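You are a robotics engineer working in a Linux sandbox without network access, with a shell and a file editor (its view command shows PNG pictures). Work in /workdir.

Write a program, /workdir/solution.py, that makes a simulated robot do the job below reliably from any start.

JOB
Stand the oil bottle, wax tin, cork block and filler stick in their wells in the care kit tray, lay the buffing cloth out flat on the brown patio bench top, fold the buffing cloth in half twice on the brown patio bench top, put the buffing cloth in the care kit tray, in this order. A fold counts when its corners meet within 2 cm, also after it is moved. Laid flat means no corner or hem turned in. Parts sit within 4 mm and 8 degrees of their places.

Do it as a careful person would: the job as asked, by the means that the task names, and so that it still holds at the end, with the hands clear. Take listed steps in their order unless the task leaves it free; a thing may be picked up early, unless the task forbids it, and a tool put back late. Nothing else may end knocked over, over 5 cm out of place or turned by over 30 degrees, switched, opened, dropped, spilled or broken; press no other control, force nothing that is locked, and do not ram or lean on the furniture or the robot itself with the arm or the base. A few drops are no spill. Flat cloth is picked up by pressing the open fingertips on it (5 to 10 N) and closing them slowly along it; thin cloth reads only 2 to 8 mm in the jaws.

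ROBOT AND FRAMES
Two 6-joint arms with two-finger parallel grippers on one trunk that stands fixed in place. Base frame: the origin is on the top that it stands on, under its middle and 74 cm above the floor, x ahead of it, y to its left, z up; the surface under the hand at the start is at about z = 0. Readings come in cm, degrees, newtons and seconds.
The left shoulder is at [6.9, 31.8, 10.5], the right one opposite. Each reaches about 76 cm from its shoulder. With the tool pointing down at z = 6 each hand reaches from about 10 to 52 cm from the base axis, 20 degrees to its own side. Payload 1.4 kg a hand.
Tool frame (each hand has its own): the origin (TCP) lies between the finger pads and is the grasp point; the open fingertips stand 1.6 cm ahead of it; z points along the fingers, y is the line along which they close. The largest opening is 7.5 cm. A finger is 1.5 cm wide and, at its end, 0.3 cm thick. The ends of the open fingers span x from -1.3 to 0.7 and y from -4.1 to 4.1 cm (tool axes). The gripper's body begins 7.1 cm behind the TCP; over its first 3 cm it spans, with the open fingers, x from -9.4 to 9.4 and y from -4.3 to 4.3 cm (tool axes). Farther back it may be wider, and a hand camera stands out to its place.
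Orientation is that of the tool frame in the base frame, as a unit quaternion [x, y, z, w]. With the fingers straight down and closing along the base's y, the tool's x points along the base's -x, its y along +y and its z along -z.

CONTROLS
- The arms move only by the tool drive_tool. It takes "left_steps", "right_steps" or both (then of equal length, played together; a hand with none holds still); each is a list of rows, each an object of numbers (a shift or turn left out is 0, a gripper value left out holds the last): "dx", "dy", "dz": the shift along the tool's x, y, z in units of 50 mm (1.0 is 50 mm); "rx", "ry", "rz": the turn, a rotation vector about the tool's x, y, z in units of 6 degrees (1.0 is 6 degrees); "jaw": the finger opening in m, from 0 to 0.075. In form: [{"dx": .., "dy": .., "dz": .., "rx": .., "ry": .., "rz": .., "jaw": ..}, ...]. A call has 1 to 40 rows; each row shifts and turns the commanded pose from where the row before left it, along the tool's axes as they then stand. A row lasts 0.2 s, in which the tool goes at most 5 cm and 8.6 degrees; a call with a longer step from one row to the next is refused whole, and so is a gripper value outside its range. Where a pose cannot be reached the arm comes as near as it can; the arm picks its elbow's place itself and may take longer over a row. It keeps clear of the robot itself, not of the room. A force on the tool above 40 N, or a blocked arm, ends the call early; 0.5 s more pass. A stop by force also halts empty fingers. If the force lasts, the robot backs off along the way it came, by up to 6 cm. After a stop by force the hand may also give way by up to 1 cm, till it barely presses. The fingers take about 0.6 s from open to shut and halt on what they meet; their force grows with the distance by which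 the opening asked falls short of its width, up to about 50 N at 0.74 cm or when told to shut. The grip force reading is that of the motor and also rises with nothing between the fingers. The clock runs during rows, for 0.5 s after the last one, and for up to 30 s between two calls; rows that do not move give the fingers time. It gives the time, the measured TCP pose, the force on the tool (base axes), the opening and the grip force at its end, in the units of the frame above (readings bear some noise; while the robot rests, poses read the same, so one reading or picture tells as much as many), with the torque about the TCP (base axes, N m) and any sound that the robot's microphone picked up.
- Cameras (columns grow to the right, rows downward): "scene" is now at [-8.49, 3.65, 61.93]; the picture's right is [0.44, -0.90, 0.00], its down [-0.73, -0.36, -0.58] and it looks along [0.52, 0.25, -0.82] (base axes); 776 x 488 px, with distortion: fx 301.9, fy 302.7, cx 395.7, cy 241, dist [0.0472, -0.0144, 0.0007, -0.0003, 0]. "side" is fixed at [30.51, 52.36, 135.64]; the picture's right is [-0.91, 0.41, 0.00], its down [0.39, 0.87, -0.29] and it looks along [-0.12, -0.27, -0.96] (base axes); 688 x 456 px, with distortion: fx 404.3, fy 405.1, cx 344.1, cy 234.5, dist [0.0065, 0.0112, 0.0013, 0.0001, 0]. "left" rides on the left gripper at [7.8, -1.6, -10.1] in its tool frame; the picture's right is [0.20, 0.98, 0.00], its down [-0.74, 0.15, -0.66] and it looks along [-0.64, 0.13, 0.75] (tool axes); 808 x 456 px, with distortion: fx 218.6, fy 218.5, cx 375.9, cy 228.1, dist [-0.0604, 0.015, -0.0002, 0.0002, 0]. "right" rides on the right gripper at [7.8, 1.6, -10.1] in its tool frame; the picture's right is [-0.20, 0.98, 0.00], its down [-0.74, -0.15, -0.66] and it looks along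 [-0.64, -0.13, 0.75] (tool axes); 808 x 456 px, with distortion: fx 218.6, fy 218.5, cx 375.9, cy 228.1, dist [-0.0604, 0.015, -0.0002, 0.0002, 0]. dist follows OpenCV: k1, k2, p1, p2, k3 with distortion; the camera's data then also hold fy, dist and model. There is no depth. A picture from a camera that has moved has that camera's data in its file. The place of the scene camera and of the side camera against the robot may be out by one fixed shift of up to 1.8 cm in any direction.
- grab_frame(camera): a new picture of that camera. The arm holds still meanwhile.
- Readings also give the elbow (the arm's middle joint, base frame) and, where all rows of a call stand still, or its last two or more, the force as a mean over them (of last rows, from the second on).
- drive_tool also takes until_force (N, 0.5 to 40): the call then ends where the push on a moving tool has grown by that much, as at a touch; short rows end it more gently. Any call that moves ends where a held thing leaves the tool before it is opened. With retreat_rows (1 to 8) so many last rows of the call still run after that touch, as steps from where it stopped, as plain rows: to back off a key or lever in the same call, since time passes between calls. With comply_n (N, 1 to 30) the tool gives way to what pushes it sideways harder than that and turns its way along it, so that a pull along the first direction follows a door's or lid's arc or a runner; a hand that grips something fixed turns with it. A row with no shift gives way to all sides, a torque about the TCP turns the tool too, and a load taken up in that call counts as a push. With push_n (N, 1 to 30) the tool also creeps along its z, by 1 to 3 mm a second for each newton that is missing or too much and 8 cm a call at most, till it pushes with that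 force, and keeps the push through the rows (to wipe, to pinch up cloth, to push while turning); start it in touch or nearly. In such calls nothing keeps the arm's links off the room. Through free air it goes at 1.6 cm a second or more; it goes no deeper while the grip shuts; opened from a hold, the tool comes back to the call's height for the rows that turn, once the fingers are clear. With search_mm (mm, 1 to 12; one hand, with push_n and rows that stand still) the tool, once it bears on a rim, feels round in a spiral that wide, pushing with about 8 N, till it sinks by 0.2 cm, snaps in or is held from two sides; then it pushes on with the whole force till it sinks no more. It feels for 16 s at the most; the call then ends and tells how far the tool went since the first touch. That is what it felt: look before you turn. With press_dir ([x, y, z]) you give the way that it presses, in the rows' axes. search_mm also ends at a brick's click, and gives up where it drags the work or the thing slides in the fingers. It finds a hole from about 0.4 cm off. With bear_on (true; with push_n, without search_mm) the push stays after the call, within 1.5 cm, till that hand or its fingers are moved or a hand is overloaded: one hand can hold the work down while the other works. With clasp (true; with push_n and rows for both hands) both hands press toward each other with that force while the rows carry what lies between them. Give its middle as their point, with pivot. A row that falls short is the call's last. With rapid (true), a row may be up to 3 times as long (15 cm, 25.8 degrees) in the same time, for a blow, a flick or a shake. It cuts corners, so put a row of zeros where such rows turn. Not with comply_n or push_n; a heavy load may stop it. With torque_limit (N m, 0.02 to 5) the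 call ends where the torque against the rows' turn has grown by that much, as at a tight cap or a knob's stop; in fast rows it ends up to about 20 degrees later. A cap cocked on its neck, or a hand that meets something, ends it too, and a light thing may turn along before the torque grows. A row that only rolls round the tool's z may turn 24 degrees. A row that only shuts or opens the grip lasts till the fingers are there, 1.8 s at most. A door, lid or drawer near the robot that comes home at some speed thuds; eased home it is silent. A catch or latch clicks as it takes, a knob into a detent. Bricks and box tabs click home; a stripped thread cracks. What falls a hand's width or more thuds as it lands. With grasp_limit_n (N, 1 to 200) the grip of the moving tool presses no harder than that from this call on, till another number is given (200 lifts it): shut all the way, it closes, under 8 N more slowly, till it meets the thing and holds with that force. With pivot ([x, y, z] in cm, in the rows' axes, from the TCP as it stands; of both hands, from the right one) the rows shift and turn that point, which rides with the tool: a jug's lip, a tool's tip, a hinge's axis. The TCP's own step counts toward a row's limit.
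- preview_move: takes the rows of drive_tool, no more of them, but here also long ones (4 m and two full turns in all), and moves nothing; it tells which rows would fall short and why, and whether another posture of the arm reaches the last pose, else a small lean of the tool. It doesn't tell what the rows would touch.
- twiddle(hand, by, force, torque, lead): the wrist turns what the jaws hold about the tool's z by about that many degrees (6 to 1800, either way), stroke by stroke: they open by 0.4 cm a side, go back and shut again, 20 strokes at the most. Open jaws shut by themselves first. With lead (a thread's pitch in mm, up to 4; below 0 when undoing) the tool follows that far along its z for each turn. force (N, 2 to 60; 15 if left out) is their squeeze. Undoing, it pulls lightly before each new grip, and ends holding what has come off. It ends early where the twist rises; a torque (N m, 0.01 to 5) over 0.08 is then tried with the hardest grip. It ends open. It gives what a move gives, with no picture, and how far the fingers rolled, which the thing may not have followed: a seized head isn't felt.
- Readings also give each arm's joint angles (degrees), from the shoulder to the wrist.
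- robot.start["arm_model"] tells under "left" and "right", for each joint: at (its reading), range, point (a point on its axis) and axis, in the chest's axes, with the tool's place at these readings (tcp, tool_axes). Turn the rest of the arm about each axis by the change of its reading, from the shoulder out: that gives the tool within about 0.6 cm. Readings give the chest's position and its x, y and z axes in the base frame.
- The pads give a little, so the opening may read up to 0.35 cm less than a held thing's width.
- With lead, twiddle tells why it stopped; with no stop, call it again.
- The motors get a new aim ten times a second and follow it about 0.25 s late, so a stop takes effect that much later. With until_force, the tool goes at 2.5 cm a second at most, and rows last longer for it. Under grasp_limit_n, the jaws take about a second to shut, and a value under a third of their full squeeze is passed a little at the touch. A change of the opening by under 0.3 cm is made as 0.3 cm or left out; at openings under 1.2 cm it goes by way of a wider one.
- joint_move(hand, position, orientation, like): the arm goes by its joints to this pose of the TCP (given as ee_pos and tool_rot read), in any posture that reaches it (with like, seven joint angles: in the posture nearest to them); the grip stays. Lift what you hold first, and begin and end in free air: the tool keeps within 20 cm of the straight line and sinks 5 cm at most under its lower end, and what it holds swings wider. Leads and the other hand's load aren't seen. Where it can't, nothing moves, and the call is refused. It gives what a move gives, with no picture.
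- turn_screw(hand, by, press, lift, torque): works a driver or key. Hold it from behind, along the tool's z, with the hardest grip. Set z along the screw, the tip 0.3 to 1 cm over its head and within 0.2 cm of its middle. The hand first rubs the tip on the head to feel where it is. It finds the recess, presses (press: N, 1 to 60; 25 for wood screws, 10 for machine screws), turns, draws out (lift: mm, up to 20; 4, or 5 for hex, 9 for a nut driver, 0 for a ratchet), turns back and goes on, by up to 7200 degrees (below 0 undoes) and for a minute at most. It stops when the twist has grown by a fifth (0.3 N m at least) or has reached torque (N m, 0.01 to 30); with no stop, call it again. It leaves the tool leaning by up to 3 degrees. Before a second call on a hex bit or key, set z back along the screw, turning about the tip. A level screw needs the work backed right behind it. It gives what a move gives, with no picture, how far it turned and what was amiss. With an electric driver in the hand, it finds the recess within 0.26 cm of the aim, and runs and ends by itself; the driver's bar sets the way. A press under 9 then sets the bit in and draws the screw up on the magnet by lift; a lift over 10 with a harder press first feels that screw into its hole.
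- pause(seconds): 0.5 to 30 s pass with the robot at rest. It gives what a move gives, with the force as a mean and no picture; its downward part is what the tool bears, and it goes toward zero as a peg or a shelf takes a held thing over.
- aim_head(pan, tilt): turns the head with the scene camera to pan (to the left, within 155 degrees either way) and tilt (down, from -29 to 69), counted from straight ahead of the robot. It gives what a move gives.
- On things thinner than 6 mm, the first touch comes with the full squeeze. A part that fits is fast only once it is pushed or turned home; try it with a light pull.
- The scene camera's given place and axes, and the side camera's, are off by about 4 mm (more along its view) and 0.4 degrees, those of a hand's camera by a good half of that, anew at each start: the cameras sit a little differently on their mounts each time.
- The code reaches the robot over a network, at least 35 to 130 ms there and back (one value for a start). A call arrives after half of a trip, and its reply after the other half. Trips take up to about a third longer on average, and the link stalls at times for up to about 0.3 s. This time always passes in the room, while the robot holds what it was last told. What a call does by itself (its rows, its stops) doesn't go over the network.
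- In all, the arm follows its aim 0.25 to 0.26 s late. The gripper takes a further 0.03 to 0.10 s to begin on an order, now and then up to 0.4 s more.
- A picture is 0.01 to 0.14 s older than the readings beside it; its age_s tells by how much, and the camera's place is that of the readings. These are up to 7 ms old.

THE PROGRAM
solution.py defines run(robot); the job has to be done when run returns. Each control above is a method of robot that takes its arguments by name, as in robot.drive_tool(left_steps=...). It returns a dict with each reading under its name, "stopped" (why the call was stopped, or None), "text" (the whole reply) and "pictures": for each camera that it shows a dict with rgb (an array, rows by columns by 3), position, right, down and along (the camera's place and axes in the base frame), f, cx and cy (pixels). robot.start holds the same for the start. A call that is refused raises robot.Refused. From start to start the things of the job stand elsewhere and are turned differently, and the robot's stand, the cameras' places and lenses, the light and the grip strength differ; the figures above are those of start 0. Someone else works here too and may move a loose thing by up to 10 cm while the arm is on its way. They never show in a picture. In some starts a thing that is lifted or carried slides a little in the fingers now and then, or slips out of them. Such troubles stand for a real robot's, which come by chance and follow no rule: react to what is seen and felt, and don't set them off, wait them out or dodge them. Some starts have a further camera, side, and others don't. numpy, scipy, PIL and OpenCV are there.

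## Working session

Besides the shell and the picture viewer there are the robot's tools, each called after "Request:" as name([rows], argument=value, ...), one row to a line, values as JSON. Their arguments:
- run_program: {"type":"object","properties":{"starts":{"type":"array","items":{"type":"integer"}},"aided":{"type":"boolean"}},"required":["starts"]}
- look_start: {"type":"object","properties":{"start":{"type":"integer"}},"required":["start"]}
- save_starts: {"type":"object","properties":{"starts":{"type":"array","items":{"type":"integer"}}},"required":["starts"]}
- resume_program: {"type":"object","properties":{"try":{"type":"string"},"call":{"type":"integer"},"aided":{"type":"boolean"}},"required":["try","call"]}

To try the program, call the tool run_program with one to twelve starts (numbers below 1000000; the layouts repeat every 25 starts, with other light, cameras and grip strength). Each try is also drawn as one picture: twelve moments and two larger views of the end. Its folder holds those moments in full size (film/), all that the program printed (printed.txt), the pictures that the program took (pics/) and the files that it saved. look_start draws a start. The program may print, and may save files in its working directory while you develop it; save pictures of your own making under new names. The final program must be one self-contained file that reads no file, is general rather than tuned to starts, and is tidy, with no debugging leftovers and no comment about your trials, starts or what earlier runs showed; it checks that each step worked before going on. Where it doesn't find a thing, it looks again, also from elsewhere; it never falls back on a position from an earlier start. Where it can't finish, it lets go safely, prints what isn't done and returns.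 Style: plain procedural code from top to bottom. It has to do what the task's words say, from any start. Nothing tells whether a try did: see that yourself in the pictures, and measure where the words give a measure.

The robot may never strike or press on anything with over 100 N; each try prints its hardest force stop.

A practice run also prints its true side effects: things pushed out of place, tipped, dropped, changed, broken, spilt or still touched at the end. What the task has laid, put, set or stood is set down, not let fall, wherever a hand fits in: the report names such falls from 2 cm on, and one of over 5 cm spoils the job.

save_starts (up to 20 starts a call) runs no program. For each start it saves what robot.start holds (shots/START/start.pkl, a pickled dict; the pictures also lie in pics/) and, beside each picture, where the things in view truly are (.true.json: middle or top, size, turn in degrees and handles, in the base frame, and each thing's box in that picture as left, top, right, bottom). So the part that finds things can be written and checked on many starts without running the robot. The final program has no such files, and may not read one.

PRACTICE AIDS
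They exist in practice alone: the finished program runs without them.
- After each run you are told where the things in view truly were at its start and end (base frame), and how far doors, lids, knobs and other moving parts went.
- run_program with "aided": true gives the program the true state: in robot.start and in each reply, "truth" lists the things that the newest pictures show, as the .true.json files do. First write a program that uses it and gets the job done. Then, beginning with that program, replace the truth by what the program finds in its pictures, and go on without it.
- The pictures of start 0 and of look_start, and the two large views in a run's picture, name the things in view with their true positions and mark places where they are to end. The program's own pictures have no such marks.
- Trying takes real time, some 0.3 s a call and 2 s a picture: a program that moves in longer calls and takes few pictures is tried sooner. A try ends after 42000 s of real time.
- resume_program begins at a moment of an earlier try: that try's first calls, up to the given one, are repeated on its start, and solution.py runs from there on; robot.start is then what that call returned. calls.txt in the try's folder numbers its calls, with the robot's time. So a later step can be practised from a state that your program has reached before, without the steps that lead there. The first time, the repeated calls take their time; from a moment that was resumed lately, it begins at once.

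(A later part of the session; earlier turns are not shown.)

```bash
cd /workdir; cat dev/src/76_fold.py dev/src/90_run.py
```

```text
# --------------------------------------------------------------------------- folding and stowing the cloth


def facing_side(shape, angle):
    """The middle of a four-sided shape's side that faces most nearly a heading, that of the side opposite, and
    the heading which the first one faces."""
    corners = four_sides(shape).corners
    middles = (corners + np.roll(corners, -1, 0)) / 2
    side = np.argmax([unit(middles[k] - middles[k - 2]) @ direction(angle) for k in range(4)])
    return middles[side], middles[side - 2], heading(middles[side] - middles[side - 2])


def centre_on(job, shape, spots, line, opening):
    """Hover over poses on a line across the cloth; gives them shifted to where it reaches equally far on both sides."""
    hover(job, shape, spots, opening)
    centred = {}
    for hand, (position, axes) in spots.items():
        left, right = cloth_reach(job, hand, line)
        across = at_height(direction(line + 90), 0)
        shift = (tip_of(tool(job, hand)) - tip_of(spots[hand])) @ across + (left - right) / 2
        job.trace("  centre", hand, round(left, 1), round(right, 1), round(shift, 1))
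        centred[hand] = position + across * shift * (abs(shift) < 1.2 and abs(left + right - CLOTH_SIDE) < 2), axes
    job.hook("centred")
    return centred


def take_loops(job, spots):
    """Gather both layers of the halved cloth into a loop in each hand.

    That takes wide jaws, pressed hard. At the open side it takes two goes, with the left hand holding up the ridge between them.
    """
    left, right = ({hand: spots[hand]} for hand in HANDS)
    press(job, spots, dict.fromkeys(HANDS, 20.0))
    shut_along(job, spots, 20.0, 3.0)
    follow(job, {hand: [must_reach(job, hand, above(pose, z)) for z in (0.1, 0.3, 0.5, 0.6, 0.6)] for hand, pose in spots.items()})
    shut_along(job, {"left": above(left["left"], 0.5)}, 0.0, 0)
    follow(job, {"right": [must_reach(job, "right", above(right["right"], z)) for z in (0.1, 0.4, 1.0, 1.4)]})
    set_jaws(job, {"right": [WIDE_OPENING]})
    carry(job, {"left": [at_height(tip_of(left["left"]), LOOP_DEPTH)]}, step=1)
    pinch(job, right, 20.0, 1.6)


def check_halves(job, line):
    """The cloth has to slope down from the fingers equally far on both sides of a line."""
    note(job, job.robot.pause(seconds=0.5))
    reach = np.array([cloth_reach(job, hand, line) for hand in HANDS])
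    job.trace("  tent", reach.round(1).tolist())
    job.hook("tent")
    if np.abs(reach[:, 0] - reach[:, 1]).max() > 1.9:
        raise Trouble("the cloth isn't held by its middle")


def drape(job, spots, line, lane, leans, sag=0.0):
    """Lift the cloth by the line between two pinches till its halves hang together beyond the bench's edge, and draw it in.

    The tools lean to the right, by the second of the leans at the edge; the right hand keeps lower by sag.
    """
    first, apart = tip_of(spots["left"])[:2], norm((tip_of(spots["left"]) - tip_of(spots["right"]))[:2])
    start, edge, (lean, steep) = np.array([46.0, lane]), job.edge, leans

    def move(stops):
        routes = {hand: [] for hand in HANDS}
        for (point, z, share, tilt), hand in itertools.product(stops, HANDS):
            angle = line + share * (-89 - line)
            leaning = rot(at_height(tilt * direction(angle), 0))
            tip = at_height(point, z) + (hand == "right") * (at_height((apart + 0.3 + 0.7 * share) * direction(angle), 0) - sag * leaning[:, 2])
            routes[hand].append(nearest_pose(job, hand, tip, leaning @ rot_z(angle - line) @ spots[hand][1], job.q[hand]))
        follow(job, joint_paths(job, routes, 2), apart=-1.5)

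    if not all(holds_cloth(job, hand) for hand in HANDS):
        raise Trouble("the fingers don't get hold of the cloth's middle")
    move([(first, 7 + sag / 2, 0, 0)])
    check_halves(job, line)
    move([(first + way * (start - first), z, share, share * lean) for way, z, share in ((0, 11, 0.2), (0.1, 15, 0.5), (0.3, 19, 0.8), (1, 20, 1))])
    move([((edge + 1.5, lane), 20, 1, steep)])
    note(job, job.robot.pause(seconds=1))
    job.hook("hang")
    move([((x, lane), z, 1, tilt) for x, z, tilt in ((edge + 1.5, 11, steep), (edge - 4, 10, steep), (edge - 21, 9, lean), (29, 4.5 + sag / 2, lean))])
    set_jaws(job, dict.fromkeys(HANDS, [PINCH_OPENING]))
    carry(job, {hand: [tip_of(tool(job, hand)) + (0, side, 5), tip_of(tool(job, hand)) + (3, 4 * side, 9)]
                for hand, side in zip(HANDS, (1, -1))}, step=2)


def see_fold(job, length, excess=2.2, gap=2.5):
    """Look at the folded cloth, which has to be a rectangle of that length, without layers that stand out."""
    shape = see_cloth(job)
    job.hook("fold", shape)
    quad = four_sides(shape)
    off = np.sort(quad.sides) - (FOLDED_SIDE, FOLDED_SIDE, length, length)
    if off.min() < -3 or off.max() > excess or quad.gaps.max() > gap:
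        raise Trouble("the fold has come out askew")
    return shape


def fold_once(job, shape):
    """Fold the flat cloth by the middles of its side hems; the fold ends up towards the robot."""
    for _ in range(4):
        left, right, angle = facing_side(shape, 90)
        line = angle - 180
        spots = {"left": pinch_pose(job, "left", left + 1.6 * direction(line), line),
                 "right": pinch_pose(job, "right", right - 1.6 * direction(line), angle)}
        if all(spots.values()):
            break
        way = np.array([job.edge - 24, left_lane(job) - 15]) - shape.middle
        slide(job, shape.middle, shape.middle + way + unit(way), -wrap(angle, 90),
              {hand: 9 * unit(way) + side * 9 * direction(angle) for hand, side in zip(HANDS, (1, -1))}, 0, 4.0)
        shape = see_cloth(job)
        job.hook("moved", shape)
    else:
        raise Trouble("the cloth is out of reach")
    spots = centre_on(job, shape, spots, line, RIDGE_OPENING)
    # Bearing down draws the far-stretched left arm back a little.
    spots["left"] = nudge(spots["left"], (0.45, 0, 0, 0, 0, 0))
    pinch(job, spots)
    drape(job, spots, line, left_lane(job), (30, 30))
    return see_fold(job, CLOTH_SIDE + 0.7)


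def slide(job, start, goal, turn, touches, opening, force):
    """Press fingertips on the cloth at these offsets from a point, and slide that to a goal with a turn.

    The hands draw apart a little on the way, which keeps the cloth taut.
    """
    def pose(hand, yaw, pitch, share, z=0.1):
        point = start + share * (goal - start) + rot_z(share * turn)[:2, :2] @ touches[hand] * (1 + 0.12 * share ** 0.7)
        axes = attitude(yaw + (share - 0.5) * turn)
        return nearest_pose(job, hand, at_height(point, z), rot(-pitch * rot_z(bearing(hand, point))[:, 1]) @ axes)

    def options(hand):
        for offset, pitch in itertools.product(range(-60, 61, 30), (0, 20)):
            yaw = bearing(hand, tip_of(pose(hand, 0, 0, 0.5))) + offset
            poses = [pose(hand, yaw, pitch, share) for share in (0, 0.5, 1)]
            twist = max(abs(wrap(yaw_of(p) - yaw - share * turn)) for p, share in zip(poses, (-0.5, 0, 0.5)))
            merit = min(3, clearance(job, hand, poses, opening + 1).min()) - twist / 8 - pitch / 60 - abs(offset) / 600
            yield SimpleNamespace(hand=hand, merit=merit, stance=(hand, yaw, pitch), joints=[must_reach(job, hand, p) for p in poses])

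    def merit(choice):
        return sum(option.merit for option in choice) + min(
            4, *(arm_gap(job, {**job.q, **{option.hand: option.joints[k] for option in choice}}) for k in range(3)))

    stances = {option.hand: option.stance for option in max(itertools.product(*map(options, touches)), key=merit)}
    shares = eased(max(3, norm(goal - start) + 0.22 * abs(turn)) / 1.5 + 1)
    travel(job, {hand: pose(*stance, 0, 3.5) for hand, stance in stances.items()}, dict.fromkeys(stances, opening))
    press(job, {hand: pose(*stance, 0) for hand, stance in stances.items()}, dict.fromkeys(stances, force))
    follow(job, {hand: [must_reach(job, hand, pose(*stance, share)) for share in shares] for hand, stance in stances.items()},
           forces=dict.fromkeys(stances, [force] * len(shares)))
    carry(job, {hand: [tip_of(tool(job, hand)) + 6 * UP] for hand in stances}, step=2)


def fold_again(job, shape):
    """Turn the halved cloth till both hands can get at its middle, and fold it there."""
    fold, hems, angle = facing_side(shape, 180)
    for _ in range(3):
        if abs(wrap(angle - 115)) < 7:
            break
        slide(job, (fold + hems) / 2, np.array([37.0, -21.0]), 1.05 * wrap(115 - angle),
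              {hand: 3 * direction(angle) + 12 * direction(angle + side) for hand, side in zip(HANDS, (-90, 90))}, 0, 5.0)
        shape = see_fold(job, CLOTH_SIDE + 0.7)
        fold, hems, angle = facing_side(shape, 125)
    line = wrap(angle - 180)
    spots = {"left": tip_pose(at_height(fold + 1.4 * direction(line), 0), attitude(line, 30)),
             "right": tip_pose(at_height(hems - 2.0 * direction(line), 0.4), attitude(line, -39))}
    # Bearing down hard shifts the hands a little towards the robot.
    spots = {hand: nudge(pose, (*0.25 * direction(line + 90), 0, 0, 0, 0)) for hand, pose in centre_on(job, shape, spots, line, WIDE_OPENING).items()}
    take_loops(job, spots)
    job.hook("shut")
    drape(job, spots, line, -13.0, (40, 60), LOOP_DEPTH)
    return see_fold(job, FOLDED_SIDE, 5.1, 3.0)


def fold_cloth(job):
    """Lay the cloth flat and fold it twice; a fold that goes wrong is begun again from the flat cloth."""
    job.edge = bench_edge(job)
    for _ in range(5):
        shape = lay_flat(job)
        try:
            return fold_again(job, fold_once(job, shape))
        except Trouble as trouble:
            job.trace("TROUBLE", trouble)
            problem = trouble
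            put_cloth_down(job)
    raise Trouble(problem)


def pinch_fold(job, hand, point, angle):
    """Pinch a fold that faces a heading: one finger stays put on the cloth while the other scoops the fold up."""
    def pose(opening, z=0.1):
        tip = point - (3.2 - opening / 2) * direction(angle)
        return nearest_pose(job, hand, at_height(tip, z + ground_level(job, at_height(tip, 0))), attitude(angle - 90))

    travel(job, {hand: pose(RIDGE_OPENING, 4)}, {hand: RIDGE_OPENING})
    press(job, {hand: pose(RIDGE_OPENING, 0)}, {hand: 7.0})
    for _ in range(6):
        openings = np.linspace(width(job, hand), 1.3, 2 + int(max(0, width(job, hand) - 1.3) / 0.45))[1:]
        try:
            follow(job, {hand: [must_reach(job, hand, pose(opening)) for opening in openings]}, {hand: openings}, {hand: [7.0] * len(openings)})
            break
        except Trouble:
            pass
    shut_along(job, {hand: pose(0.6, 0)}, 5.0, 0, False)
    if not holds_cloth(job, hand):
        raise Trouble("the fingers don't get hold of the folded cloth")


def stow(job, shape):
    """Turn the folded cloth's last fold towards the tray, and draw it by that fold over the wall into the bay."""
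    angle, problem = 180.0, "it doesn't stay in the bay"
    for _ in range(8):
        try:
            if shape is None:
                park(job)
                view = look_towards(job, job.tray[0] - (0, 10, 0))
                view.hidden = cv2.dilate(yellowness(view), np.ones((7, 7))) > 0.5
                follow_tray(job, view)
                shape = cloth_shape(job, view, 1.0) or see_cloth(job)
                job.hook("stow", shape)
            bay = compose(job.tray, (at_height(BAY_CENTRE, 0), np.eye(3)))
            if np.all(np.abs(place_points(invert(bay), np.c_[shape.outline, np.zeros(len(shape.outline))])[:, :2]) < np.add(BAY_HALF, 0.3)):
                return
            fold, hems, angle = facing_side(shape, angle)
            x, y, _ = place_points(invert(bay), at_height(fold, 0))
            wall, shape = -TRAY_HALF[1], None
            turn = wrap(heading(bay[1][:, 1]) - angle)
            if y < wall and (abs(turn) > 15 or abs(x) > 4 or y > wall - 2.5):
                slide(job, (fold + hems) / 2, place_points(bay, (0, wall - 13, 0))[:2], 1.12 * turn, {"right": np.zeros(2)}, 7.5, 6.0)
                angle += turn
                continue
            pinch_fold(job, "left", fold, angle)
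            route = [(x, y - 2, 3.5)] + [(0, along, 7) for along in (wall - 1, wall + 8, 5) if along > y] + [(0, 8, 3)]
            carry(job, {"left": place_points(bay, route)}, {"left": bay[1] @ DOWN}, 2)
            let_go(job, ["left"], 3.5)
        except Trouble as trouble:
            job.trace("TROUBLE", trouble)
            problem, shape = trouble, None
            let_go(job, [hand for hand in HANDS if tip_of(tool(job, hand))[2] < 10] or ["left"], 3.5)
    raise Trouble(problem)
# --------------------------------------------------------------------------- the job


def run(robot):
    job = begin(robot)
    undone = [f"stand the {part.name} in its well" for part in PARTS] + ["lay out and fold the cloth", "put the cloth in the tray"]
    try:
        rise_clear(job)
        calibrate(job)
        for part in PARTS:
            stand_in_well(job, part)
            undone.pop(0)
        shape = fold_cloth(job)
        undone.pop(0)
        stow(job, shape)
        undone.pop(0)
        park(job)
    except Trouble as trouble:
        print(f"Stopped: {trouble}. Not done: {'; '.join(undone)}.")
```

```bash
cd /workdir; cat dev/src/00_head.py dev/src/40_motion.py; cat dev/dbg.py
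```

```text
"""Stock the care kit tray: stand four parts in their wells, then flatten, fold and stow the cloth.

Lengths are in cm and angles in degrees, in the robot's base frame unless said otherwise.
"""
import itertools
import math
from types import SimpleNamespace

import cv2
import numpy as np
from scipy.optimize import least_squares
from scipy.spatial.transform import Rotation

HANDS = ("left", "right")
UP = np.array([0.0, 0.0, 1.0])
DOWN = np.diag([-1.0, 1.0, -1.0])

# The arms: pan, shoulder, elbow, wrist pitch, wrist side and roll.
ARM_BASE = {"left": np.array([6.0, 30.0, 10.5]), "right": np.array([6.0, -30.0, 10.5])}
SHOULDER_OUT, UPPER_ARM, WRIST_LINK = 2.0, 26.4, 7.4
FOREARM = np.array([24.5, 0.0, 6.0])
TOOL_OFFSET = np.array([4.4, 0.0, 16.63])
FINGERTIP = np.array([0.1, 0.0, 1.6])
JOINT_LOW = np.array([-148.0, -88.0, -68.0, -178.0, -88.0, -118.0])
JOINT_HIGH = np.array([148.0, 118.0, 57.0, -2.0, 88.0, 118.0])
STRETCHED = -46.0
FRICTION_LAG = np.array([0.37, 1.12, 0.86, 0.78, 0.7, 0.74])
STIFFNESS = np.array([80.0, 80.0, 80.0, 10.0, 10.0, 10.0])
# How far out an arm may be: its joints' zeros, its base's place, and its camera's place and aim.
ERROR_SPREAD = np.array([1.5, 1.5, 2.0, 2.5, 2.5, 4.0] + [2.0] * 3 + [0.15] * 3 + [0.3] * 3)
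# Tool poses from which a hand's camera sees the tray: offset from the tray, pitch, side tilt and roll.
CALIBRATION_VIEWS = {
    "left": (((0, 4, 20), 22, 0, 0), ((12, -4, 19), 27, 0, 0), ((8, 8, 19), 22, 0, -40),
             ((-2, -12, 20), 25, 0, 50), ((-6, 0, 18), 15, 20, 0)),
    "right": (((0, -14, 22), 35, 0, 0), ((-10, -14, 20), 22, 0, 0), ((-12, -8, 22), 30, 0, -40),
              ((6, -20, 20), 27, 0, 50), ((6, -24, 24), 35, 30, 40)),
}

# The tray, in its own frame: the origin is under its middle, x points to the rack with the wells.
TRAY_HALF, TRAY_HEIGHT, TRAY_FLOOR, RACK_TOP = (16.5, 12.8), 3.6, 0.6, 2.3
BAY_CENTRE, BAY_HALF = np.array([-3.93, 0.0]), (11.94, 12.17)
RACK_CENTRE, RACK_HALF = np.array([12.2, 0.0]), (3.67, 12.17)
TRAY_WALLS = (((-16.19, 0), (0.31, 12.8)), ((8.27, 0), (0.26, 12.8)), ((16.19, 0), (0.31, 12.8)),
              ((0, -12.49), (16.5, 0.31)), ((0, 12.49), (16.5, 0.31)))

# Colours against the bench's, as logarithms (brightness when lit from above, red over green, green over blue),
# and how loosely they hold: steel mirrors what is round it.
AMBER, BROWN, BLACK = (-0.1, 0.2, 0.3, 1), (-0.1, 0.02, 0.13, 1), (-0.35, -0.25, -0.25, 1)
STEEL, YELLOW, CORK = (0.15, -0.22, -0.12, 2.2), (0.31, -0.07, 0.7, 1), (0.25, -0.03, 0.11, 1)
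GREY, GREEN, ORANGE = (0.5, -0.19, -0.17, 1), (0.1, -0.3, -0.16, 1), (0.24, 0.02, 0.16, 1)
SHADE = np.array([-0.75, 0.07, 0.06])
# The parts in the order of the job. A size is a radius or two half sides; grip is how far above the foot
# the fingers end; sure is the score from which a sighting counts.
# A profile runs from the foot to the top's middle: share of the size, height, colour from there on.
PARTS = (
    SimpleNamespace(name="oil bottle", size=(1.95,), height=10.4, grip=4.0, sure=0.95, well=(2.08,), seat=np.array([12.28, -8.85]),
                    profile=((1, 0, BROWN), (1, 7.25, AMBER), (0.59, 8.55, BLACK), (0.59, 10.4, BLACK), (0, 10.4, None))),
    SimpleNamespace(name="wax tin", size=(2.7,), height=3.8, grip=2.05, sure=1.0, well=(2.83,), seat=np.array([12.28, -2.23]),
                    profile=((1, 0, STEEL), (1, 3.8, None), (0.91, 3.8, YELLOW), (0, 3.8, None))),
    SimpleNamespace(name="cork block", size=(2.8, 1.8), height=3.8, grip=2.05, sure=1.25, well=(2.95, 1.95), seat=np.array([12.28, 5.02]),
                    profile=((1, 0, CORK), (1, 3.8, CORK), (0, 3.8, None))),
    SimpleNamespace(name="filler stick", size=(0.9,), height=6.8, grip=4.3, sure=1.05, well=(1.03,), seat=np.array([12.28, 9.84]),
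                    profile=((1, 0, GREY), (1, 2.0, GREEN), (1, 4.35, ORANGE), (1, 6.8, ORANGE), (0, 6.8, None))),
)
GRIP_FORCE, GRIP_SLACK, RELEASE_SLACK = 40.0, 2.4, 1.0
CLOTH_SIDE, FOLDED_SIDE, PINCH_OPENING, RIDGE_OPENING, WIDE_OPENING = 35.0, 17.5, 4.0, 4.4, 7.4
# How much is missing at a corner that is bent up, or tucked under; the shear that the second fold takes out again.
BENT_GAP, TUCKED_GAP, WANTED_SHEAR = 1.3, 2.9, 0.25
LOOP_DEPTH = 2.2
# How hanging cloth is brought down, in shares of the way and of the height: onto the bench, or over its edge.
SWOOP = (0, 0.11, 0.4, 0.69, 0.89, 0.99, 1), (1, 0.91, 0.74, 0.54, 0.3, 0.1, 0)
DRAG = (0, 0, 0.14, 0.55, 0.84, 1), (1, 0.33, 0.32, 0.26, 0.08, 0)
# --------------------------------------------------------------------------- moving


class Trouble(Exception):
    """A step didn't go as planned; its text says how."""


def read_pose(reading, hand):
    return np.array(reading[hand + "_ee_pos"], float), Rotation.from_quat(reading[hand + "_tool_rot"]).as_matrix()


def note(job, reading):
    """Keep the readings of a reply."""
    job.reading = reading
    for hand, side in zip(HANDS, (-1, 1)):
        j = reading[hand + "_joint angles"]
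        job.q[hand] = np.array([side * j[0], j[1], j[3] - 90, j[4] - 90, -side * (j[5] - 90), -side * j[6]])


def tool(job, hand):
    return true_pose(job, hand, job.q[hand])


def width(job, hand):
    return job.reading[hand + "_width"]


def reachable(job, hand, pose):
    return joints_for(job, hand, pose) is not None


def row_between(a, b):
    shift, turn = a[1].T @ (b[0] - a[0]) / 5, rotvec(a[1].T @ b[1]) / 6
    return dict(zip(("dx", "dy", "dz", "rx", "ry", "rz"), np.r_[shift, turn].tolist()))


def steps_between(a, b, step, turn):
    return max(norm(b[0] - a[0]) / step, norm(rotvec(a[1].T @ b[1])) / turn)


def drive(job, rows, **options):
    """Play rows; a call that is stopped or falls short leaves the arms commanded to where they are."""
    try:
        note(job, job.robot.drive_tool(**{hand + "_steps": steps for hand, steps in rows.items()}, **options))
    except job.robot.Refused as refusal:
        raise Trouble(refusal)
    problem = job.reading["stopped"] or next((line for line in job.reading["text"].splitlines() if "out of reach" in line), None)
    if problem:
        job.command.update({hand: read_pose(job.reading, hand) for hand in (HANDS if job.reading["stopped"] else rows)})
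        raise Trouble(problem)


def send(job, commands, jaws=None, **options):
    """Play equally long lists of commanded poses, splitting the steps that are too long for a row.

    jaws gives a hand's opening, or a list of openings for its steps.
    """
    rows = {hand: [] for hand in commands}
    openings = {hand: np.atleast_1d(opening) for hand, opening in (jaws or {}).items()}
    for k, poses in enumerate(zip(*commands.values())):
        pieces = 1 + int(max(steps_between(job.command[hand], pose, 4.8, 8.3) for hand, pose in zip(commands, poses)))
        for hand, pose in zip(commands, poses):
            between = [blend(job.command[hand], pose, piece / pieces) for piece in range(pieces + 1)]
            rows[hand] += [row_between(a, b) for a, b in zip(between, between[1:])]
            job.command[hand] = pose
            if k < len(openings.get(hand, ())):
                rows[hand][-pieces]["jaw"] = min(float(openings[hand][k]), 7.5) / 100
    for first in range(0, len(next(iter(rows.values()))), 40):
        drive(job, {hand: rows[hand][first:first + 40] for hand in rows}, **options)


def give(hand, q, force):
    """How far the soft joints give way when the fingertips bear down with a force."""
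    tips = [tip_of(forward(hand, q + 0.1 * step))[2] for step in np.r_[np.zeros((1, 6)), np.eye(6)]]
    return np.degrees(force * np.degrees((np.array(tips[1:]) - tips[0]) / 0.1) / 100 / STIFFNESS)


def keeps_apart(job, paths, apart=1.2):
    """Whether the arms stay that far apart along these paths, or at least come no nearer than they are."""
    least = min(apart, arm_gap(job, job.q) - 0.3)
    return all(arm_gap(job, {**job.q, **dict(zip(paths, step))}) > least for step in zip(*paths.values()))


def follow(job, paths, jaws=None, forces=None, apart=1.2, **options):
    """Take the joints through equally long paths, each command leading by the joint's friction.

    forces tells for each hand and step how hard the fingertips are to bear down.
    """
    if not keeps_apart(job, paths, apart):
        raise Trouble("the arms would meet")
    commands = {}
    for hand, path in paths.items():
        previous, commanded = job.q[hand], inverse(hand, job.command[hand])
        lead = 0 if commanded is None else np.clip(commanded - previous, -FRICTION_LAG, FRICTION_LAG)
        commands[hand] = []
        for k, q in enumerate(path):
            aim = q - give(hand, q, forces[hand][k]) if forces else q
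            moves = np.abs(aim - previous) > 0.04
            lead, previous = np.where(moves, np.sign(aim - previous) * FRICTION_LAG, lead), np.where(moves, aim, previous)
            commands[hand].append(forward(hand, aim + lead))
    send(job, commands, jaws, **options)


def learn_drift(job, hand, q, share=0.25):
    """After a free move to these joint angles, correct what the arm is believed to be commanded to."""
    wanted, reached = forward(hand, q), forward(hand, job.q[hand])
    miss = np.r_[reached[0] - wanted[0], rotvec(reached[1] @ wanted[1].T)]
    job.command[hand] = nudge(job.command[hand], miss * max(share, 0.8 * (norm(miss[:3]) > 0.6)))
    return norm(miss[:3])


def eased(length):
    """Shares of a way of so many full steps, with shorter steps at both ends."""
    speeds = np.r_[0.35, 0.7, np.ones(max(0, math.ceil(length - 1.8))), 0.6, 0.3] if length > 1 else np.ones(2)
    return np.cumsum(speeds) / speeds.sum()


def must_reach(job, hand, pose):
    q = joints_for(job, hand, pose, -8)
    if q is None:
        raise Trouble(f"the {hand} hand can't reach {pose[0].round(1)}")
    return np.clip(q, JOINT_LOW, JOINT_HIGH)


def glide(job, routes, step=2.5, jaws=None):
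    """Move the hands in straight lines through their routes' poses, in step with each other."""
    routes = {hand: [tool(job, hand), *route] for hand, route in routes.items()}
    legs = np.max([[steps_between(a, b, step, 6) + 1e-6 for a, b in zip(route, route[1:])] for route in routes.values()], axis=0)
    marks = np.interp(eased(legs.sum()) * legs.sum(), np.r_[0, np.cumsum(legs)], np.arange(len(legs) + 1))
    places = [(min(int(mark), len(legs) - 1), mark) for mark in marks]
    follow(job, {hand: [must_reach(job, hand, blend(route[leg], route[leg + 1], mark - leg)) for leg, mark in places]
                 for hand, route in routes.items()}, jaws)


def joint_paths(job, routes, step=3.5):
    """Paths that turn each joint evenly from one pose of a route to the next, in step with each other."""
    stops = {hand: np.array([job.q[hand], *(must_reach(job, hand, pose) for pose in route)]) for hand, route in routes.items()}
    legs = 1e-6
    for hand, qs in stops.items():
        poses = [[forward(hand, q) for q in np.linspace(a, b, 5)] for a, b in zip(qs, qs[1:])]
        legs = np.maximum(legs, [4 * max(steps_between(a, b, step, 7) for a, b in zip(leg, leg[1:])) for leg in poses])
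    marks = eased(legs.sum()) * legs.sum()
    return {hand: np.array([np.interp(marks, np.r_[0, np.cumsum(legs)], joint) for joint in qs.T]).T
            for hand, qs in stops.items()}


def raised(job, hand, pose, height):
    """The pose lifted straight up till the fingertips are at least at that height."""
    tip = tip_of(pose)
    return pose if tip[2] >= height else nearest_pose(job, hand, at_height(tip, height), pose[1], joints_for(job, hand, pose))


def spare_room(job, hand, path, opening):
    """By how much a path clears everything beyond the berth that is wanted; that is less near its two ends."""
    poses = [true_pose(job, hand, q) for q in (job.q[hand], *path)]
    tips, room = np.array([tip_of(pose) for pose in poses]), clearance(job, hand, poses, opening)
    spare = []
    for values, wanted in ((room, 2.5), (tips[:, 2], 6.0)):
        allowed = [values[end] - 0.3 + 0.4 * np.linalg.norm(tips[:, :2] - tips[end, :2], axis=1) for end in (0, -1)]
        spare.append((values - np.minimum(wanted, np.min(allowed, axis=0))).min())
    return min(spare)


def travel(job, goals, jaws=None):
    """Take the hands to their goals through free air, going as high as it takes to clear everything."""
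    options = []
    for height in (0, 8, 10.5, 13, 16, 20, 25, 30):
        paths = joint_paths(job, {hand: [raised(job, hand, pose, height * share) for pose, share in (
            (tool(job, hand), 0.5), (tool(job, hand), 1), (goal, 1), (goal, 0.5), (goal, 0))] for hand, goal in goals.items()})
        options.append((min(spare_room(job, hand, path, max(width(job, hand), (jaws or {}).get(hand, 0)))
                            for hand, path in paths.items()), paths))
        if options[-1][0] >= 0:
            break
    spare, paths = max(options, key=lambda option: option[0])
    if spare < -1.2:
        raise Trouble("there is no free way for the hand")
    if len(goals) == 2 and not keeps_apart(job, paths):
        for hand in HANDS if keeps_apart(job, {"left": paths["left"]}) else HANDS[::-1]:
            travel(job, {hand: goals[hand]}, jaws and {hand: jaws[hand]})
        return
    follow(job, paths, jaws)
    if max(learn_drift(job, hand, path[-1]) for hand, path in paths.items()) > 3.5:
        raise Trouble("a hand didn't get to its place")


def carry(job, routes, axes=None, step=2.5):
    """Move the fingertips in straight lines through points, the tools keeping as near as they can to these axes."""
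    poses = {hand: [] for hand in routes}
    for hand, route in routes.items():
        start, q = tool(job, hand), job.q[hand]
        points = np.array([tip_of(start), *route], float)
        for along in np.arange(1, 3 * len(route) + 1) / 3:
            tip = np.array([np.interp(along, np.arange(len(points)), values) for values in points.T])
            wanted = blend(start, (start[0], axes[hand]), min(1.0, along / min(2, len(route))))[1] if axes else start[1]
            poses[hand].append(nearest_pose(job, hand, tip, wanted, q))
            q = must_reach(job, hand, poses[hand][-1])
    follow(job, joint_paths(job, poses, step))


def come_to(job, goals, step=1.5):
    """Go straight to poses nearby, let the arms settle and learn how far they fall short."""
    glide(job, {hand: [pose] for hand, pose in goals.items()}, step)
    note(job, job.robot.pause(seconds=0.5))
    for hand, pose in goals.items():
        learn_drift(job, hand, must_reach(job, hand, pose), 0.5)


def set_jaws(job, openings, **options):
    """Open or shut the fingers of still hands through these lists of openings."""
    drive(job, {hand: [{"jaw": min(opening, 7.5) / 100} for opening in steps] for hand, steps in openings.items()}, **options)


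def bearing(hand, point):
    return heading(point[:2] - ARM_BASE[hand][:2])


def within_reach(job, hand, pose, margin=4.0):
    """The pose, with the tool tipped outward by as little as it takes for the arm to get there."""
    axis = -rot_z(bearing(hand, pose[0]))[:, 1]
    for tip in np.arange(0, 100, 1.5):
        tipped = pose[0], rot(axis * tip) @ pose[1]
        if joints_for(job, hand, tipped, margin) is not None:
            return tipped
    raise Trouble(f"the {hand} hand can't reach {pose[0].round(1)}")


def nearest_pose(job, hand, tip, axes, q=None):
    """The pose with the fingertips at a point whose axes come as near to these as the arm allows without going straight."""
    exact = joints_for(job, hand, tip_pose(tip, axes), 7)
    if exact is not None and exact[2] > STRETCHED:
        return tip_pose(tip, axes)
    low, high = joint_low(tip[2] + 1.6) + 7, JOINT_HIGH - 7
    q = np.array([bearing(hand, tip), 20, -10, -60, 0, 0]) if q is None else np.clip(q, low + 0.1, high - 0.1)

    def misfit(q):
        pose = true_pose(job, hand, q)
        out = (pose[0] - pose[1] @ TOOL_OFFSET - ARM_BASE[hand])[:2] @ direction(q[0])
        return np.r_[(tip_of(pose) - tip) * 60, rotvec(pose[1] @ axes.T), 30 * max(0, 5 - out), 2 * max(0, STRETCHED - q[2])]

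    pose = true_pose(job, hand, least_squares(misfit, q, bounds=(low, high), max_nfev=40, ftol=1e-4).x)
    if norm(tip_of(pose) - tip) > 0.5:
        raise Trouble(f"the {hand} hand can't reach {np.round(tip, 1)}")
    return pose


def easy_pose(job, hand, point, roll=0.0, pitch=0.0):
    """The tool at a point, tipped outward by that pitch or as much more as it takes to get there."""
    point = np.asarray(point, float)
    return within_reach(job, hand, (point, rot_z(bearing(hand, point)) @ rot_y(-pitch) @ rot_z(roll) @ DOWN))


def rest_pose(job, hand, angle=None):
    """Raised and turned outward, clear of the work and of the scene camera's view of it."""
    angle = (55 if hand == "left" else -70) if angle is None else angle
    return easy_pose(job, hand, at_height(ARM_BASE[hand][:2] + 30 * direction(angle), 24), pitch=30)


def park(job, hands=HANDS):
    away = {hand: rest_pose(job, hand) for hand in hands if norm(rest_pose(job, hand)[0] - tool(job, hand)[0]) > 3}
    if away:
        travel(job, away)
"""dev helpers: truth, logging"""
import os,sys,pickle,time,core
from core import *
np.set_printoptions(precision=2,suppress=True,linewidth=200)
def start_no(): return int(os.getcwd().split('start')[-1])
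LOGF=None
def log(*a):
    global LOGF
    if LOGF is None: LOGF=open('log.txt','w')
    print(*a,file=LOGF,flush=True)
class Spy:
    """wraps robot: remembers truth, keeps pictures"""
    def __init__(s,robot): s.r=robot; s.start=robot.start; s.Refused=robot.Refused; s.truth={t['name']:t for t in robot.start.get('truth') or []}; s.n=0; s.pics=[]; s.calls=0; s.t0=time.time(); s.cmd={h:read_pose(robot.start,h) for h in HANDS}; s.moves=[]
    def __getattr__(s,name):
        f=getattr(s.r,name)
        def g(**kw):
            r=f(**kw); s.calls+=1
            if name=='drive_tool':
                for h in HANDS:
                    if h+'_steps' not in kw: continue
                    Q=[]
                    for w in kw[h+'_steps']:
                        s.cmd[h]=compose(s.cmd[h],(5*np.array([w.get(k,0) for k in('dx','dy','dz')]),rot(6*np.array([w.get(k,0) for k in('rx','ry','rz')])))); Q.append(inverse(h,s.cmd[h]))
                    if r['stopped']: s.cmd[h]=read_pose(r,h)
                    s.moves.append((h,Q,inverse(h,read_pose(r,h)),r['stopped'],s.calls))
            if name=='grab_frame':
                s.n+=1; s.truth.update({t['name']:t for t in r.get('truth') or []}); s.seen=[t['name'] for t in r.get('truth') or []]
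            elif r.get('stopped'): log('STOPPED',name,r['stopped'][:170])
            elif name=='drive_tool' and 'out of reach' in r['text']: log('SHORT',[l for l in r['text'].splitlines() if 'out of reach' in l],[np.round(r[h+'_ee_pos']).tolist() for h in HANDS],[np.round(r[h+'_joint angles']).tolist() for h in HANDS])
            return r
        return g
_look=core.look
def look(job,camera,tag=''):
    v=_look(job,camera); v.cam=camera; v.tag=tag; v.truth=dict(job.robot.truth); v.reading={k:x for k,x in job.reading.items() if k not in('pictures','text','truth','arm_model')}; v.arms={h:job.q[h].copy() for h in HANDS}
    w=SimpleNamespace(**vars(v)); os.makedirs('v',exist_ok=True); w.file=f'v/{len(job.robot.pics):03d}.png'; cv2.imwrite(w.file,v.rgb,[cv2.IMWRITE_PNG_COMPRESSION,1]); w.rgb=None; w.hidden=np.packbits(v.hidden); w.call=job.robot.calls
    job.robot.pics.append(w); return v
core.look=look
def dump(job):
    job.trace=job.hook=None
    pickle.dump((SimpleNamespace(**{k:v for k,v in vars(job).items() if k!='robot'}),job.robot.pics),open('views.pkl','wb'))
def load(run,keep=None):
    job,V=pickle.load(open(f'/workdir/runs/{run}/views.pkl','rb')); V=[v for v in V if not keep or keep(v)]; job.trace=print
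    for v in V:
        v.rgb=cv2.imread(f'/workdir/runs/{run}/{v.file}') if hasattr(v,'file') else cv2.imdecode(v.png,1); v.hidden=np.unpackbits(v.hidden)[:v.rgb[:,:,0].size].reshape(v.rgb.shape[:2])>0
    return job,V
def keep(job,name): pickle.dump(SimpleNamespace(**{k:v for k,v in vars(job).items() if k not in('robot','reading','trace','hook')}),open(f'job_{name}.pkl','wb')); log('KEEP',name,'calls',job.robot.calls,'t',job.reading['time'])
def restore(robot,run,name):
    job=pickle.load(open(f'/workdir/runs/{run}/job_{name}.pkl','rb')); job.robot=robot; job.trace=log; job.failed_spots=[]; job.hook=lambda name:cloth(job,'h '+name); note(job,robot.start); job.load=getattr(job,'load',dict.fromkeys(HANDS,np.zeros((0,3)))); return job
def miss(job,hand,pose):
    p,R=tool(job,hand); return p-pose[0],rotvec(R@pose[1].T)
def cloth(job,tag,cam='scene'):
    look(job,cam,tag); return truth_log(job,tag)
def truth_log(job,tag):
    t=job.robot.truth['buffing cloth']; C=np.array(t['own_corners'])
    log('CLOTH',tag,'' if 'buffing cloth' in job.robot.seen else 'STALE',C.tolist(),t['lies_open'],'t',job.reading['time'],'calls',job.robot.calls)
    return C
def tag(job,name): job.robot.pics[-1].tag=name
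def spread(C): return round(max(norm(a[:2]-b[:2]) for a in C for b in C),1)
def wrap_fn(name,after=None,before=None):
    f=getattr(core,name)
    def g(*a,**k):
        if before: before(*a,**k)
        r=f(*a,**k)
        if after: after(r,*a,**k)
        return r
    setattr(core,name,g); globals()[name]=g
def _take(job,shape,spots,**k):
    [v for v in job.robot.pics if v.cam=='scene'][-1].spots=spots
wrap_fn('take',before=_take)
def _pinched(r,job,spots,*a,**k):
    for h,p in spots.items(): log('  pinch',h,tip_of(p)[:2].round(1),'yaw',round(heading(p[1][:,1])-90),'tilt',round(math.degrees(math.acos(-p[1][2,2]))),'off',(tip_of(tool(job,h))-tip_of(p)).round(1),'w',width(job,h))
wrap_fn('pinch',_pinched)
def _pressed(r,job,spots,force,*a,**k):
    log('  press',force,*[((tip_of(tool(job,h))-tip_of(p)).round(1),job.reading[h+'_force']) for h,p in spots.items()])
wrap_fn('press',_pressed)
def true_parts(job,seated=True):
    for part in PARTS:
        job.places[part.name]=compose(job.tray,(at_height(part.seat,.6),np.eye(3)))

def parts_from_truth(job):
    for part in PARTS:
        for n,t in job.robot.truth.items():
            if n.endswith(part.name): job.places[part.name]=(at_height(t['centre'],t['foot_top_z'][0]),rot_z(t['yaw']+90))
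def state(job,name):
    shape=see_cloth(job); t=job.robot.truth['buffing cloth']['lies_open']; tag(job,f'{name} {t} {shape.cover:.2f}'); C=truth_log(job,name)
    if shape.cover>.7 or name[0]!='s':
        q=four_sides(shape); log('  quad',q.corners.round(1).tolist(),'sides',q.sides.round(1),'gaps',q.gaps.round(1)); shape.quad=q
    if name[0]!='s':
        D=np.linalg.norm(C[:,None]-C,axis=-1); log('  pairs',np.sort(D[np.triu_indices(4,1)]).round(1))
    return shape,t
def guarded(f):
    def run(robot):
        import traceback
        box=[]
        try: f(Spy(robot),box)
        except Exception as e: log('FAILED',traceback.format_exc()[-900:])
        finally:
            if box: dump(box[0])
    return run
def end_job(robot,run):
    job=pickle.load(open(f'/workdir/runs/{run}/views.pkl','rb'))[0]; job.robot=robot; job.trace=log; note(job,robot.start); return job
def corners(job): return np.array(job.robot.truth['buffing cloth']['own_corners'])
def closeup(job,hand,point,tag,yaw=None,z=7):
    yaw=bearing(hand,point) if yaw is None else yaw
    p=at_height(np.array(point[:2])-3*direction(yaw),z)
    travel(job,{hand:nearest_pose(job,hand,p,attitude(yaw,10),job.q[hand])},{hand:7.5}); note(job,job.robot.pause(seconds=.5)); look(job,hand,tag); return truth_log(job,tag)
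def dist(job,tag,cam='scene'):
    C=cloth(job,tag,cam); log('  d01 d12 d23 d30 d02 d13',[float(round(norm(C[i]-C[j]),1)) for i,j in ((0,1),(1,2),(2,3),(3,0),(0,2),(1,3))]); return C
def take_at(job,pts,yaws=None):
    spots={h:pinch_pose(job,h,np.array(p[:2]),(yaws or {}).get(h,0)) for h,p in pts.items()}
    travel(job,{h:above(p,4) for h,p in spots.items()},dict.fromkeys(spots,4)); pinch(job,spots); return spots
def rapid(job,hands,offsets):
    rows={}
    for h in hands:
        base=job.command[h]; poses=[base]+[(base[0]+np.array(o[:3],float),rot(np.array(o[3:6] if len(o)>3 else (0,0,0),float))@base[1]) for o in offsets]
        rows[h]=[row_between(a,b) for a,b in zip(poses,poses[1:])]; job.command[h]=poses[-1]
    drive(job,rows,rapid=True)
def jshake(job,hands,dqs):
    rows={}
    for h in hands:
        q=inverse(h,job.command[h]); poses=[job.command[h]]+[forward(h,q+np.array(d,float)) for d in dqs]
        rows[h]=[row_between(a,b) for a,b in zip(poses,poses[1:])]; job.command[h]=poses[-1]
    t=job.reading['time']; drive(job,rows,rapid=True); log('  shake took',round(job.reading['time']-t,1),len(dqs),[l for l in job.reading['text'].split('\n') if 'reach' in l or 'stop' in l])
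def variant():
    import fcntl
    with open('/workdir/dev/queue.txt','r+') as f:
        fcntl.flock(f,fcntl.LOCK_EX); L=f.read().splitlines(); f.seek(0); f.truncate(); f.write('\n'.join(L[1:]))
    log('VARIANT',L[0]); return SimpleNamespace(**eval('dict(%s)'%L[0]))
def flat108(robot,box):
    job=restore(robot,'042_start108','parts'); box.append(job)
    travel(job,{h:above(rest_pose(job,h),1) for h in HANDS})
    return job,state(job,'s5')[0]
def pairs(job,tag,cam='scene',P=((0,1),(3,2))):
    look(job,cam,tag); C=corners(job); log('PAIRS',tag,*[(C[j]-C[i]).round(1) for i,j in P],'z',C[:,2],'tips',*[tip_of(tool(job,h)).round(1) for h in HANDS],'w',[width(job,h) for h in HANDS],'' if 'buffing cloth' in job.robot.seen else 'STALE'); return C
def move_tips(job,routes,axes,step=2.5): carry(job,routes,axes,step)
def half108(robot,box,run='052_start108'):
    job=end_job(robot,run); box.append(job); job.hook=lambda n:None
    job.command={h:read_pose(robot.start,h) for h in HANDS}
    for k in range(2): travel(job,{h:above(rest_pose(job,h),1-k) for h in HANDS})
    return job,state(job,'f1')[0]
LIMIT=[1200]
def hooks(job):
    job.trace=log; count=itertools.count()
    def hook(name,shape=None):
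        if shape is None: look(job,'scene')
        t=job.robot.truth['buffing cloth']; C=np.array(t['own_corners']); D=np.sort(np.linalg.norm(C[:,None]-C,axis=-1)[np.triu_indices(4,1)]).round(1); k=next(count)
        s=f"@{k} {name} call {job.robot.calls} t {job.reading['time']:.0f} open {t['lies_open']}"+('' if 'buffing cloth' in job.robot.seen else ' STALE')
        if shape is not None:
            s+=f' cover {shape.cover:.2f}'
            if name!='flat' or shape.cover>.8: q=four_sides(shape); s+=f' sides {q.sides.round(1)} gaps {q.gaps.round(1)}'+(f' shear {q.shear:.1f}' if shape.cover>.8 else '')
            pickle.dump(SimpleNamespace(**{k:v for k,v in vars(job).items() if k not in('robot','reading','trace','hook')}),open(f'job_{job.robot.calls}.pkl','wb'))
        if name!='flat': s+=f' pairs {D} w {[width(job,h) for h in HANDS]}'
        if name=='flat' and job.reading['time']>LIMIT[0]: log(s); raise KeyError('time')
        log(s); log('   C',C.tolist()); [v for v in job.robot.pics if v.cam=='scene'][-1].tag=f"{name}{k} {t['lies_open']}"
    job.hook=hook
def resume(robot,box,run,call):
    job=pickle.load(open(f'/workdir/runs/{run}/job_{call}.pkl','rb')); job.robot=robot; job.aim=getattr(job,'aim',dict.fromkeys(HANDS,np.zeros(3))); job.edge=getattr(job,'edge',job.tray[0][0]+29.5); note(job,robot.start); box.append(job); hooks(job); return job
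```

```bash
cd /workdir; cat dev/src/74_flatten.py; cp dev/x_n1.py solution.py; echo "run='125_start130',call=7,lean=25" > dev/queue.txt
```

```text
# --------------------------------------------------------------------------- laying the cloth out


def left_lane(job):
    """The y along which the left hand works beside the tray."""
    return min(place_points(job.tray, box_corners((-16.5, 16.5), (-12.8, 12.8), (0,)))[:, 1].min() - 6, -3.0)


def hem_place(job, hand, outward, apart):
    """Where a hand ends up that lays the cloth outward, as far as the left arm reaches, or inward."""
    lane = left_lane(job)
    far = ARM_BASE["left"][0] + math.sqrt(56.5 ** 2 - min(45.0, ARM_BASE["left"][1] - lane) ** 2)
    return np.array([far if outward else 21.5, lane - apart * (hand == "right")])


def round_base(hand, radius, angle, z):
    return at_height(ARM_BASE[hand][:2] + radius * direction(angle), z)


def draw_out(job, shape):
    """Lift the cloth by an outlying tip and draw it out along the bench; gives the way that its tail points."""
    options = []
    for tip, hand in itertools.product(shape.outline[sharp_corners(shape.outline, 150)], HANDS):
        yaw = bearing(hand, tip) + wrap(heading(tip - shape.middle) - bearing(hand, tip), 180)
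        cost, pose = pinch_near(job, hand, shape, tip, yaw, 1.6, {skew: abs(skew) / 30 for skew in range(-75, 76, 25)})
        options.append((cost - norm(tip - shape.middle) + 4 * (hand == "left"), hand, pose))
    _, hand, pose = min(options, key=lambda option: option[0], default=(0, None, None))
    if not pose:
        raise Trouble("the cloth is out of reach")
    take(job, shape, {hand: pose}, aim=False)
    head = np.array((20, -22) if hand == "left" else (24, -36))
    way, landing = head - (53, left_lane(job) - 1), landing_pose(job, hand, head, bearing(hand, head))
    start, finish = bearing(hand, pose[0]), lay_start(landing, way, 47)
    carry(job, {hand: [at_height(tip_of(pose), 20), round_base(hand, 29, start, 55)]}, {hand: attitude(start, 20)}, 3.5)
    arc = [easy_pose(job, hand, round_base(hand, 28, angle, 56), pitch=60) for angle in np.linspace(start, bearing(hand, finish), 4)[1:]]
    follow(job, joint_paths(job, {hand: arc}))
    carry(job, {hand: [finish]}, {hand: landing[1]})
    note(job, job.robot.pause(seconds=2))
    draw_down(job, {hand: landing}, way, 47)
    let_go(job, [hand])
    return -unit(way)


def skew_costs(job, hand, outward):
    """The drawback of each turn of the jaws against the hem: askew they hold badly, and one that the arm
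    can't keep till the end twists the corner."""
    skews = np.arange(-105 if hand == "left" else -45, 106, 15)
    kept = np.array([skew for skew in skews if pinch_pose(job, hand, hem_place(job, hand, outward, 31), skew, 1.5)] + [360])
    return {skew: 1.2 * abs(math.sin(math.radians(2 * skew))) + abs(skew) / 150 + np.abs(kept - skew).min() / 14 for skew in skews}


def plan_lay(job, shape, ends, skews):
    """How the left and the right hand take the cloth at two points of its outline and which way they lay it, or None."""
    yaw = wrap(heading(ends[0] - ends[1]) - 90)
    outward = (shape.middle - ends[0]) @ direction(yaw) < 0
    if abs(yaw) > 120:
        return None
    costs, poses = zip(*(pinch_near(job, hand, shape, end, yaw, 1.2, skews[hand, outward]) for hand, end in zip(HANDS, ends)))
    if not all(poses) or any(arm_gap(job, {hand: must_reach(job, hand, raised(job, hand, pose, height))
                                           for hand, pose in zip(HANDS, poses)}) < 3 for height in (0, 13)):
        return None
    return SimpleNamespace(cost=sum(costs) + (not outward), spots=dict(zip(HANDS, poses)), yaw=yaw, outward=outward, ends=ends)


def choose_hold(job, shape, trail):
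    """The plan to lift the cloth by a corner that has trailed, and as much of a hem beside it as lies open; or None."""
    edge, holds, best = shape.outline, [], (-math.inf, None)
    corners = sharp_corners(edge, 135)
    skews = {key: skew_costs(job, *key) for key in itertools.product(HANDS, (True, False))}
    for first, way in itertools.product(corners, (1, -1)):
        lag = (edge[corners] @ trail).max() - edge[first] @ trail
        for end, bow, at_corner in stretches(edge, corners, first, way):
            length = norm(end - edge[first])
            merit = min(length, CLOTH_SIDE) - 1.2 * max(0, lag - 2) - 2.5 * max(0, bow - 0.9 - 0.04 * length) + 5 * (at_corner and length > 31)
            holds += [(merit + 4 * (length < 31), (edge[first], end)), (merit, (end, edge[first]))]
    for merit, ends in sorted(holds, key=lambda hold: -hold[0]):
        plan = plan_lay(job, shape, ends, skews) if merit - 6 > max(best[0], -5) else None
        if plan and merit - plan.cost > best[0]:
            best = merit - plan.cost, plan
    job.trace("hold", round(best[0], 1))
    return best[1]


def hands_apart(job):
    return norm(tip_of(tool(job, "left")) - tip_of(tool(job, "right")))


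def stretch(job):
    """Draw the right hand away till the taut cloth holds it back; gives the distance between the hands."""
    tip, apart = tip_of(tool(job, "right")), hands_apart(job)
    for extra in np.arange(1.5, 1.25 * CLOTH_SIDE - apart, 1.5):
        carry(job, {"right": [tip - (0, extra, 0)]})
        if apart + extra - hands_apart(job) > 1.3:
            break
    return hands_apart(job)


def lay_out(job, shape, plan):
    """Lift the cloth with both hands, stretch it and draw it down on the bench; gives the way that its tail points."""
    def landings(apart):
        return {hand: landing_pose(job, hand, hem_place(job, hand, plan.outward, apart), yaw_of(plan.spots[hand]) - plan.yaw) for hand in HANDS}

    take(job, shape, plan.spots)
    start, height, swing, profile = (24, 33, 11, SWOOP) if plan.outward else (job.edge + 1.5, 36.5, 0, DRAG)
    way = np.array([hem_place(job, "left", plan.outward, 0)[0] - start, 0])
    spots, routes = landings(max(hands_apart(job) - 1, 17)), {}
    carry(job, {hand: [at_height(tip_of(tool(job, hand)), 13)] for hand in HANDS})
    for hand in HANDS:
        first, last = tip_of(tool(job, hand)), lay_start(spots[hand], way, height, swing)
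        routes[hand] = [at_height((first + last) / 2, 27), last]
    carry(job, routes, {hand: spots[hand][1] for hand in HANDS})
    spots = landings(stretch(job) - 0.3)
    job.trace("apart", round(hands_apart(job), 1), [(round(wrap(yaw_of(plan.spots[h]) - plan.yaw)), round(yaw_of(spots[h]))) for h in HANDS])
    draw_down(job, spots, way, height, swing, profile)
    bear_down(job, spots, dict.fromkeys(HANDS, 3.0), (0.8, 0.3), (0.2, 0.5, 0.8, 1))
    # The inner fingers stay put while the outer ones spread the corners.
    spread = {hand: spots[hand][1][:2, 1] * np.clip(spots[hand][1][:2, 1] @ (2 * np.sign(way[0]), side), -2.4, 2.4)
              for hand, side in zip(HANDS, (1.2, -2.4))}
    stroke(job, spots, spread, dict.fromkeys(HANDS, np.linspace(1.3, PINCH_OPENING + 0.5, 5)))
    return -unit(way)


def draw_diagonal(job, shape, quad, first):
    """Hold the cloth at both ends of a diagonal and draw these apart: right over a corner that is bent, else till it is square."""
    ends = dict(zip(HANDS, (first, first + 2)))
    ways = {hand: unit(quad.corners[end] - shape.middle) for hand, end in ends.items()}
    spots = {hand: landing_pose(job, hand, quad.corners[end] - 5.5 * ways[hand], bearing(hand, quad.corners[end])) for hand, end in ends.items()}
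    bent = [hand for hand, end in ends.items() if quad.gaps[end] > BENT_GAP]
    hover(job, shape if first else None, spots, 1.3)
    for hand in bent:
        press(job, spots, {**dict.fromkeys(HANDS, 7.0), hand: 2.0})
        stroke(job, {hand: spots[hand]}, {hand: 5.8 * ways[hand]}, force=2.0, rise=2.5)
        glide(job, {hand: [above(pose, 2.5)] for hand, pose in spots.items()})
    if not bent:
        wanted = hands_apart(job) + 0.7 * abs(quad.shear - WANTED_SHEAR) + 0.3
        press(job, spots, dict.fromkeys(HANDS, 2.5))
        for extra in np.arange(0.5, 3.6, 0.3):
            job.trace("  pull", round(extra, 1), round(hands_apart(job) - wanted, 2))
            if hands_apart(job) > wanted:
                break
            follow(job, {hand: [must_reach(job, hand, nearest_pose(job, hand, tip_of(pose) + at_height(extra * ways[hand], 0.1), pose[1], job.q[hand]))]
                         for hand, pose in spots.items()}, forces=dict.fromkeys(HANDS, [2.5]))
        carry(job, {hand: [tip_of(tool(job, hand)) + 5 * UP] for hand in HANDS}, step=2)


def turn_round(job, shape, turn):
    """Turn the cloth where it lies by about a right angle, so that other corners come to the bench's edge."""
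    touch = 9 * direction(90 - turn / 2)
    slide(job, shape.middle, np.array([37.0, -22.0]), turn, {"left": touch, "right": -touch}, 0, 5.0)


def spread_square(shape):
    """The quadrilateral of a cloth that is spread out and lies square to the robot, else None."""
    quad = four_sides(shape) if shape.cover > 0.93 else None
    fits = quad and 32 < quad.sides.min() and quad.sides.max() < 38 and abs(wrap(heading(quad.corners[0] - quad.corners[1]))) < 15
    return quad if fits else None


def lay_flat(job):
    """Lift and lay the cloth, each time by corners that trailed the time before, till it is seen to lie flat and square.

    A corner that is tucked under is made to trail over the bench's edge, which hooks it out.
    """
    trail, smoothed, best, stalls = np.zeros(2), 0, 0.0, 0
    for _ in range(40):
        try:
            shape = see_cloth(job)
            job.hook("flat", shape)
            best, stalls = (shape.cover, 0) if shape.cover > best + 0.03 else (best, stalls + 1)
            quad = spread_square(shape)
            if quad:
                gap, worst, askew = quad.gaps.max(), quad.gaps.argmax(), quad.shear - WANTED_SHEAR
                if gap < BENT_GAP and shape.cover > 0.99 and quad.sides.min() > 34 and abs(askew) < 0.45 + 0.15 * smoothed:
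                    return shape
                if smoothed < (2 if gap > BENT_GAP else 5) and gap < TUCKED_GAP:
                    smoothed += 1
                    draw_diagonal(job, shape, quad, worst % 2 if gap > BENT_GAP else int(askew > 0))
                    continue
                if gap > BENT_GAP:
                    trail = np.array([-1.0, 0.0])
                    if worst in (1, 2):
                        job.trace("turn tuck")
                        turn_round(job, shape, -85 if worst == 1 else 85)
                        shape = see_cloth(job)
                        job.hook("turned", shape)
            elif stalls >= 3 and 0.42 < shape.cover and best < 0.93:
                trail, best = np.zeros(2), 0.0
                job.trace("turn round")
                turn_round(job, shape, -80)
                continue
            smoothed, plan = 0, choose_hold(job, shape, trail) if shape.middle[1] < 25 else None
            if plan:
                job.trace("lay", np.array(plan.ends).round().tolist(), round(plan.yaw), plan.outward)
            trail = lay_out(job, shape, plan) if plan else draw_out(job, shape)
            job.failed_spots = []
        except Trouble as trouble:
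            job.trace("TROUBLE", trouble)
            put_cloth_down(job)
    raise Trouble("the cloth doesn't come to lie flat")
```

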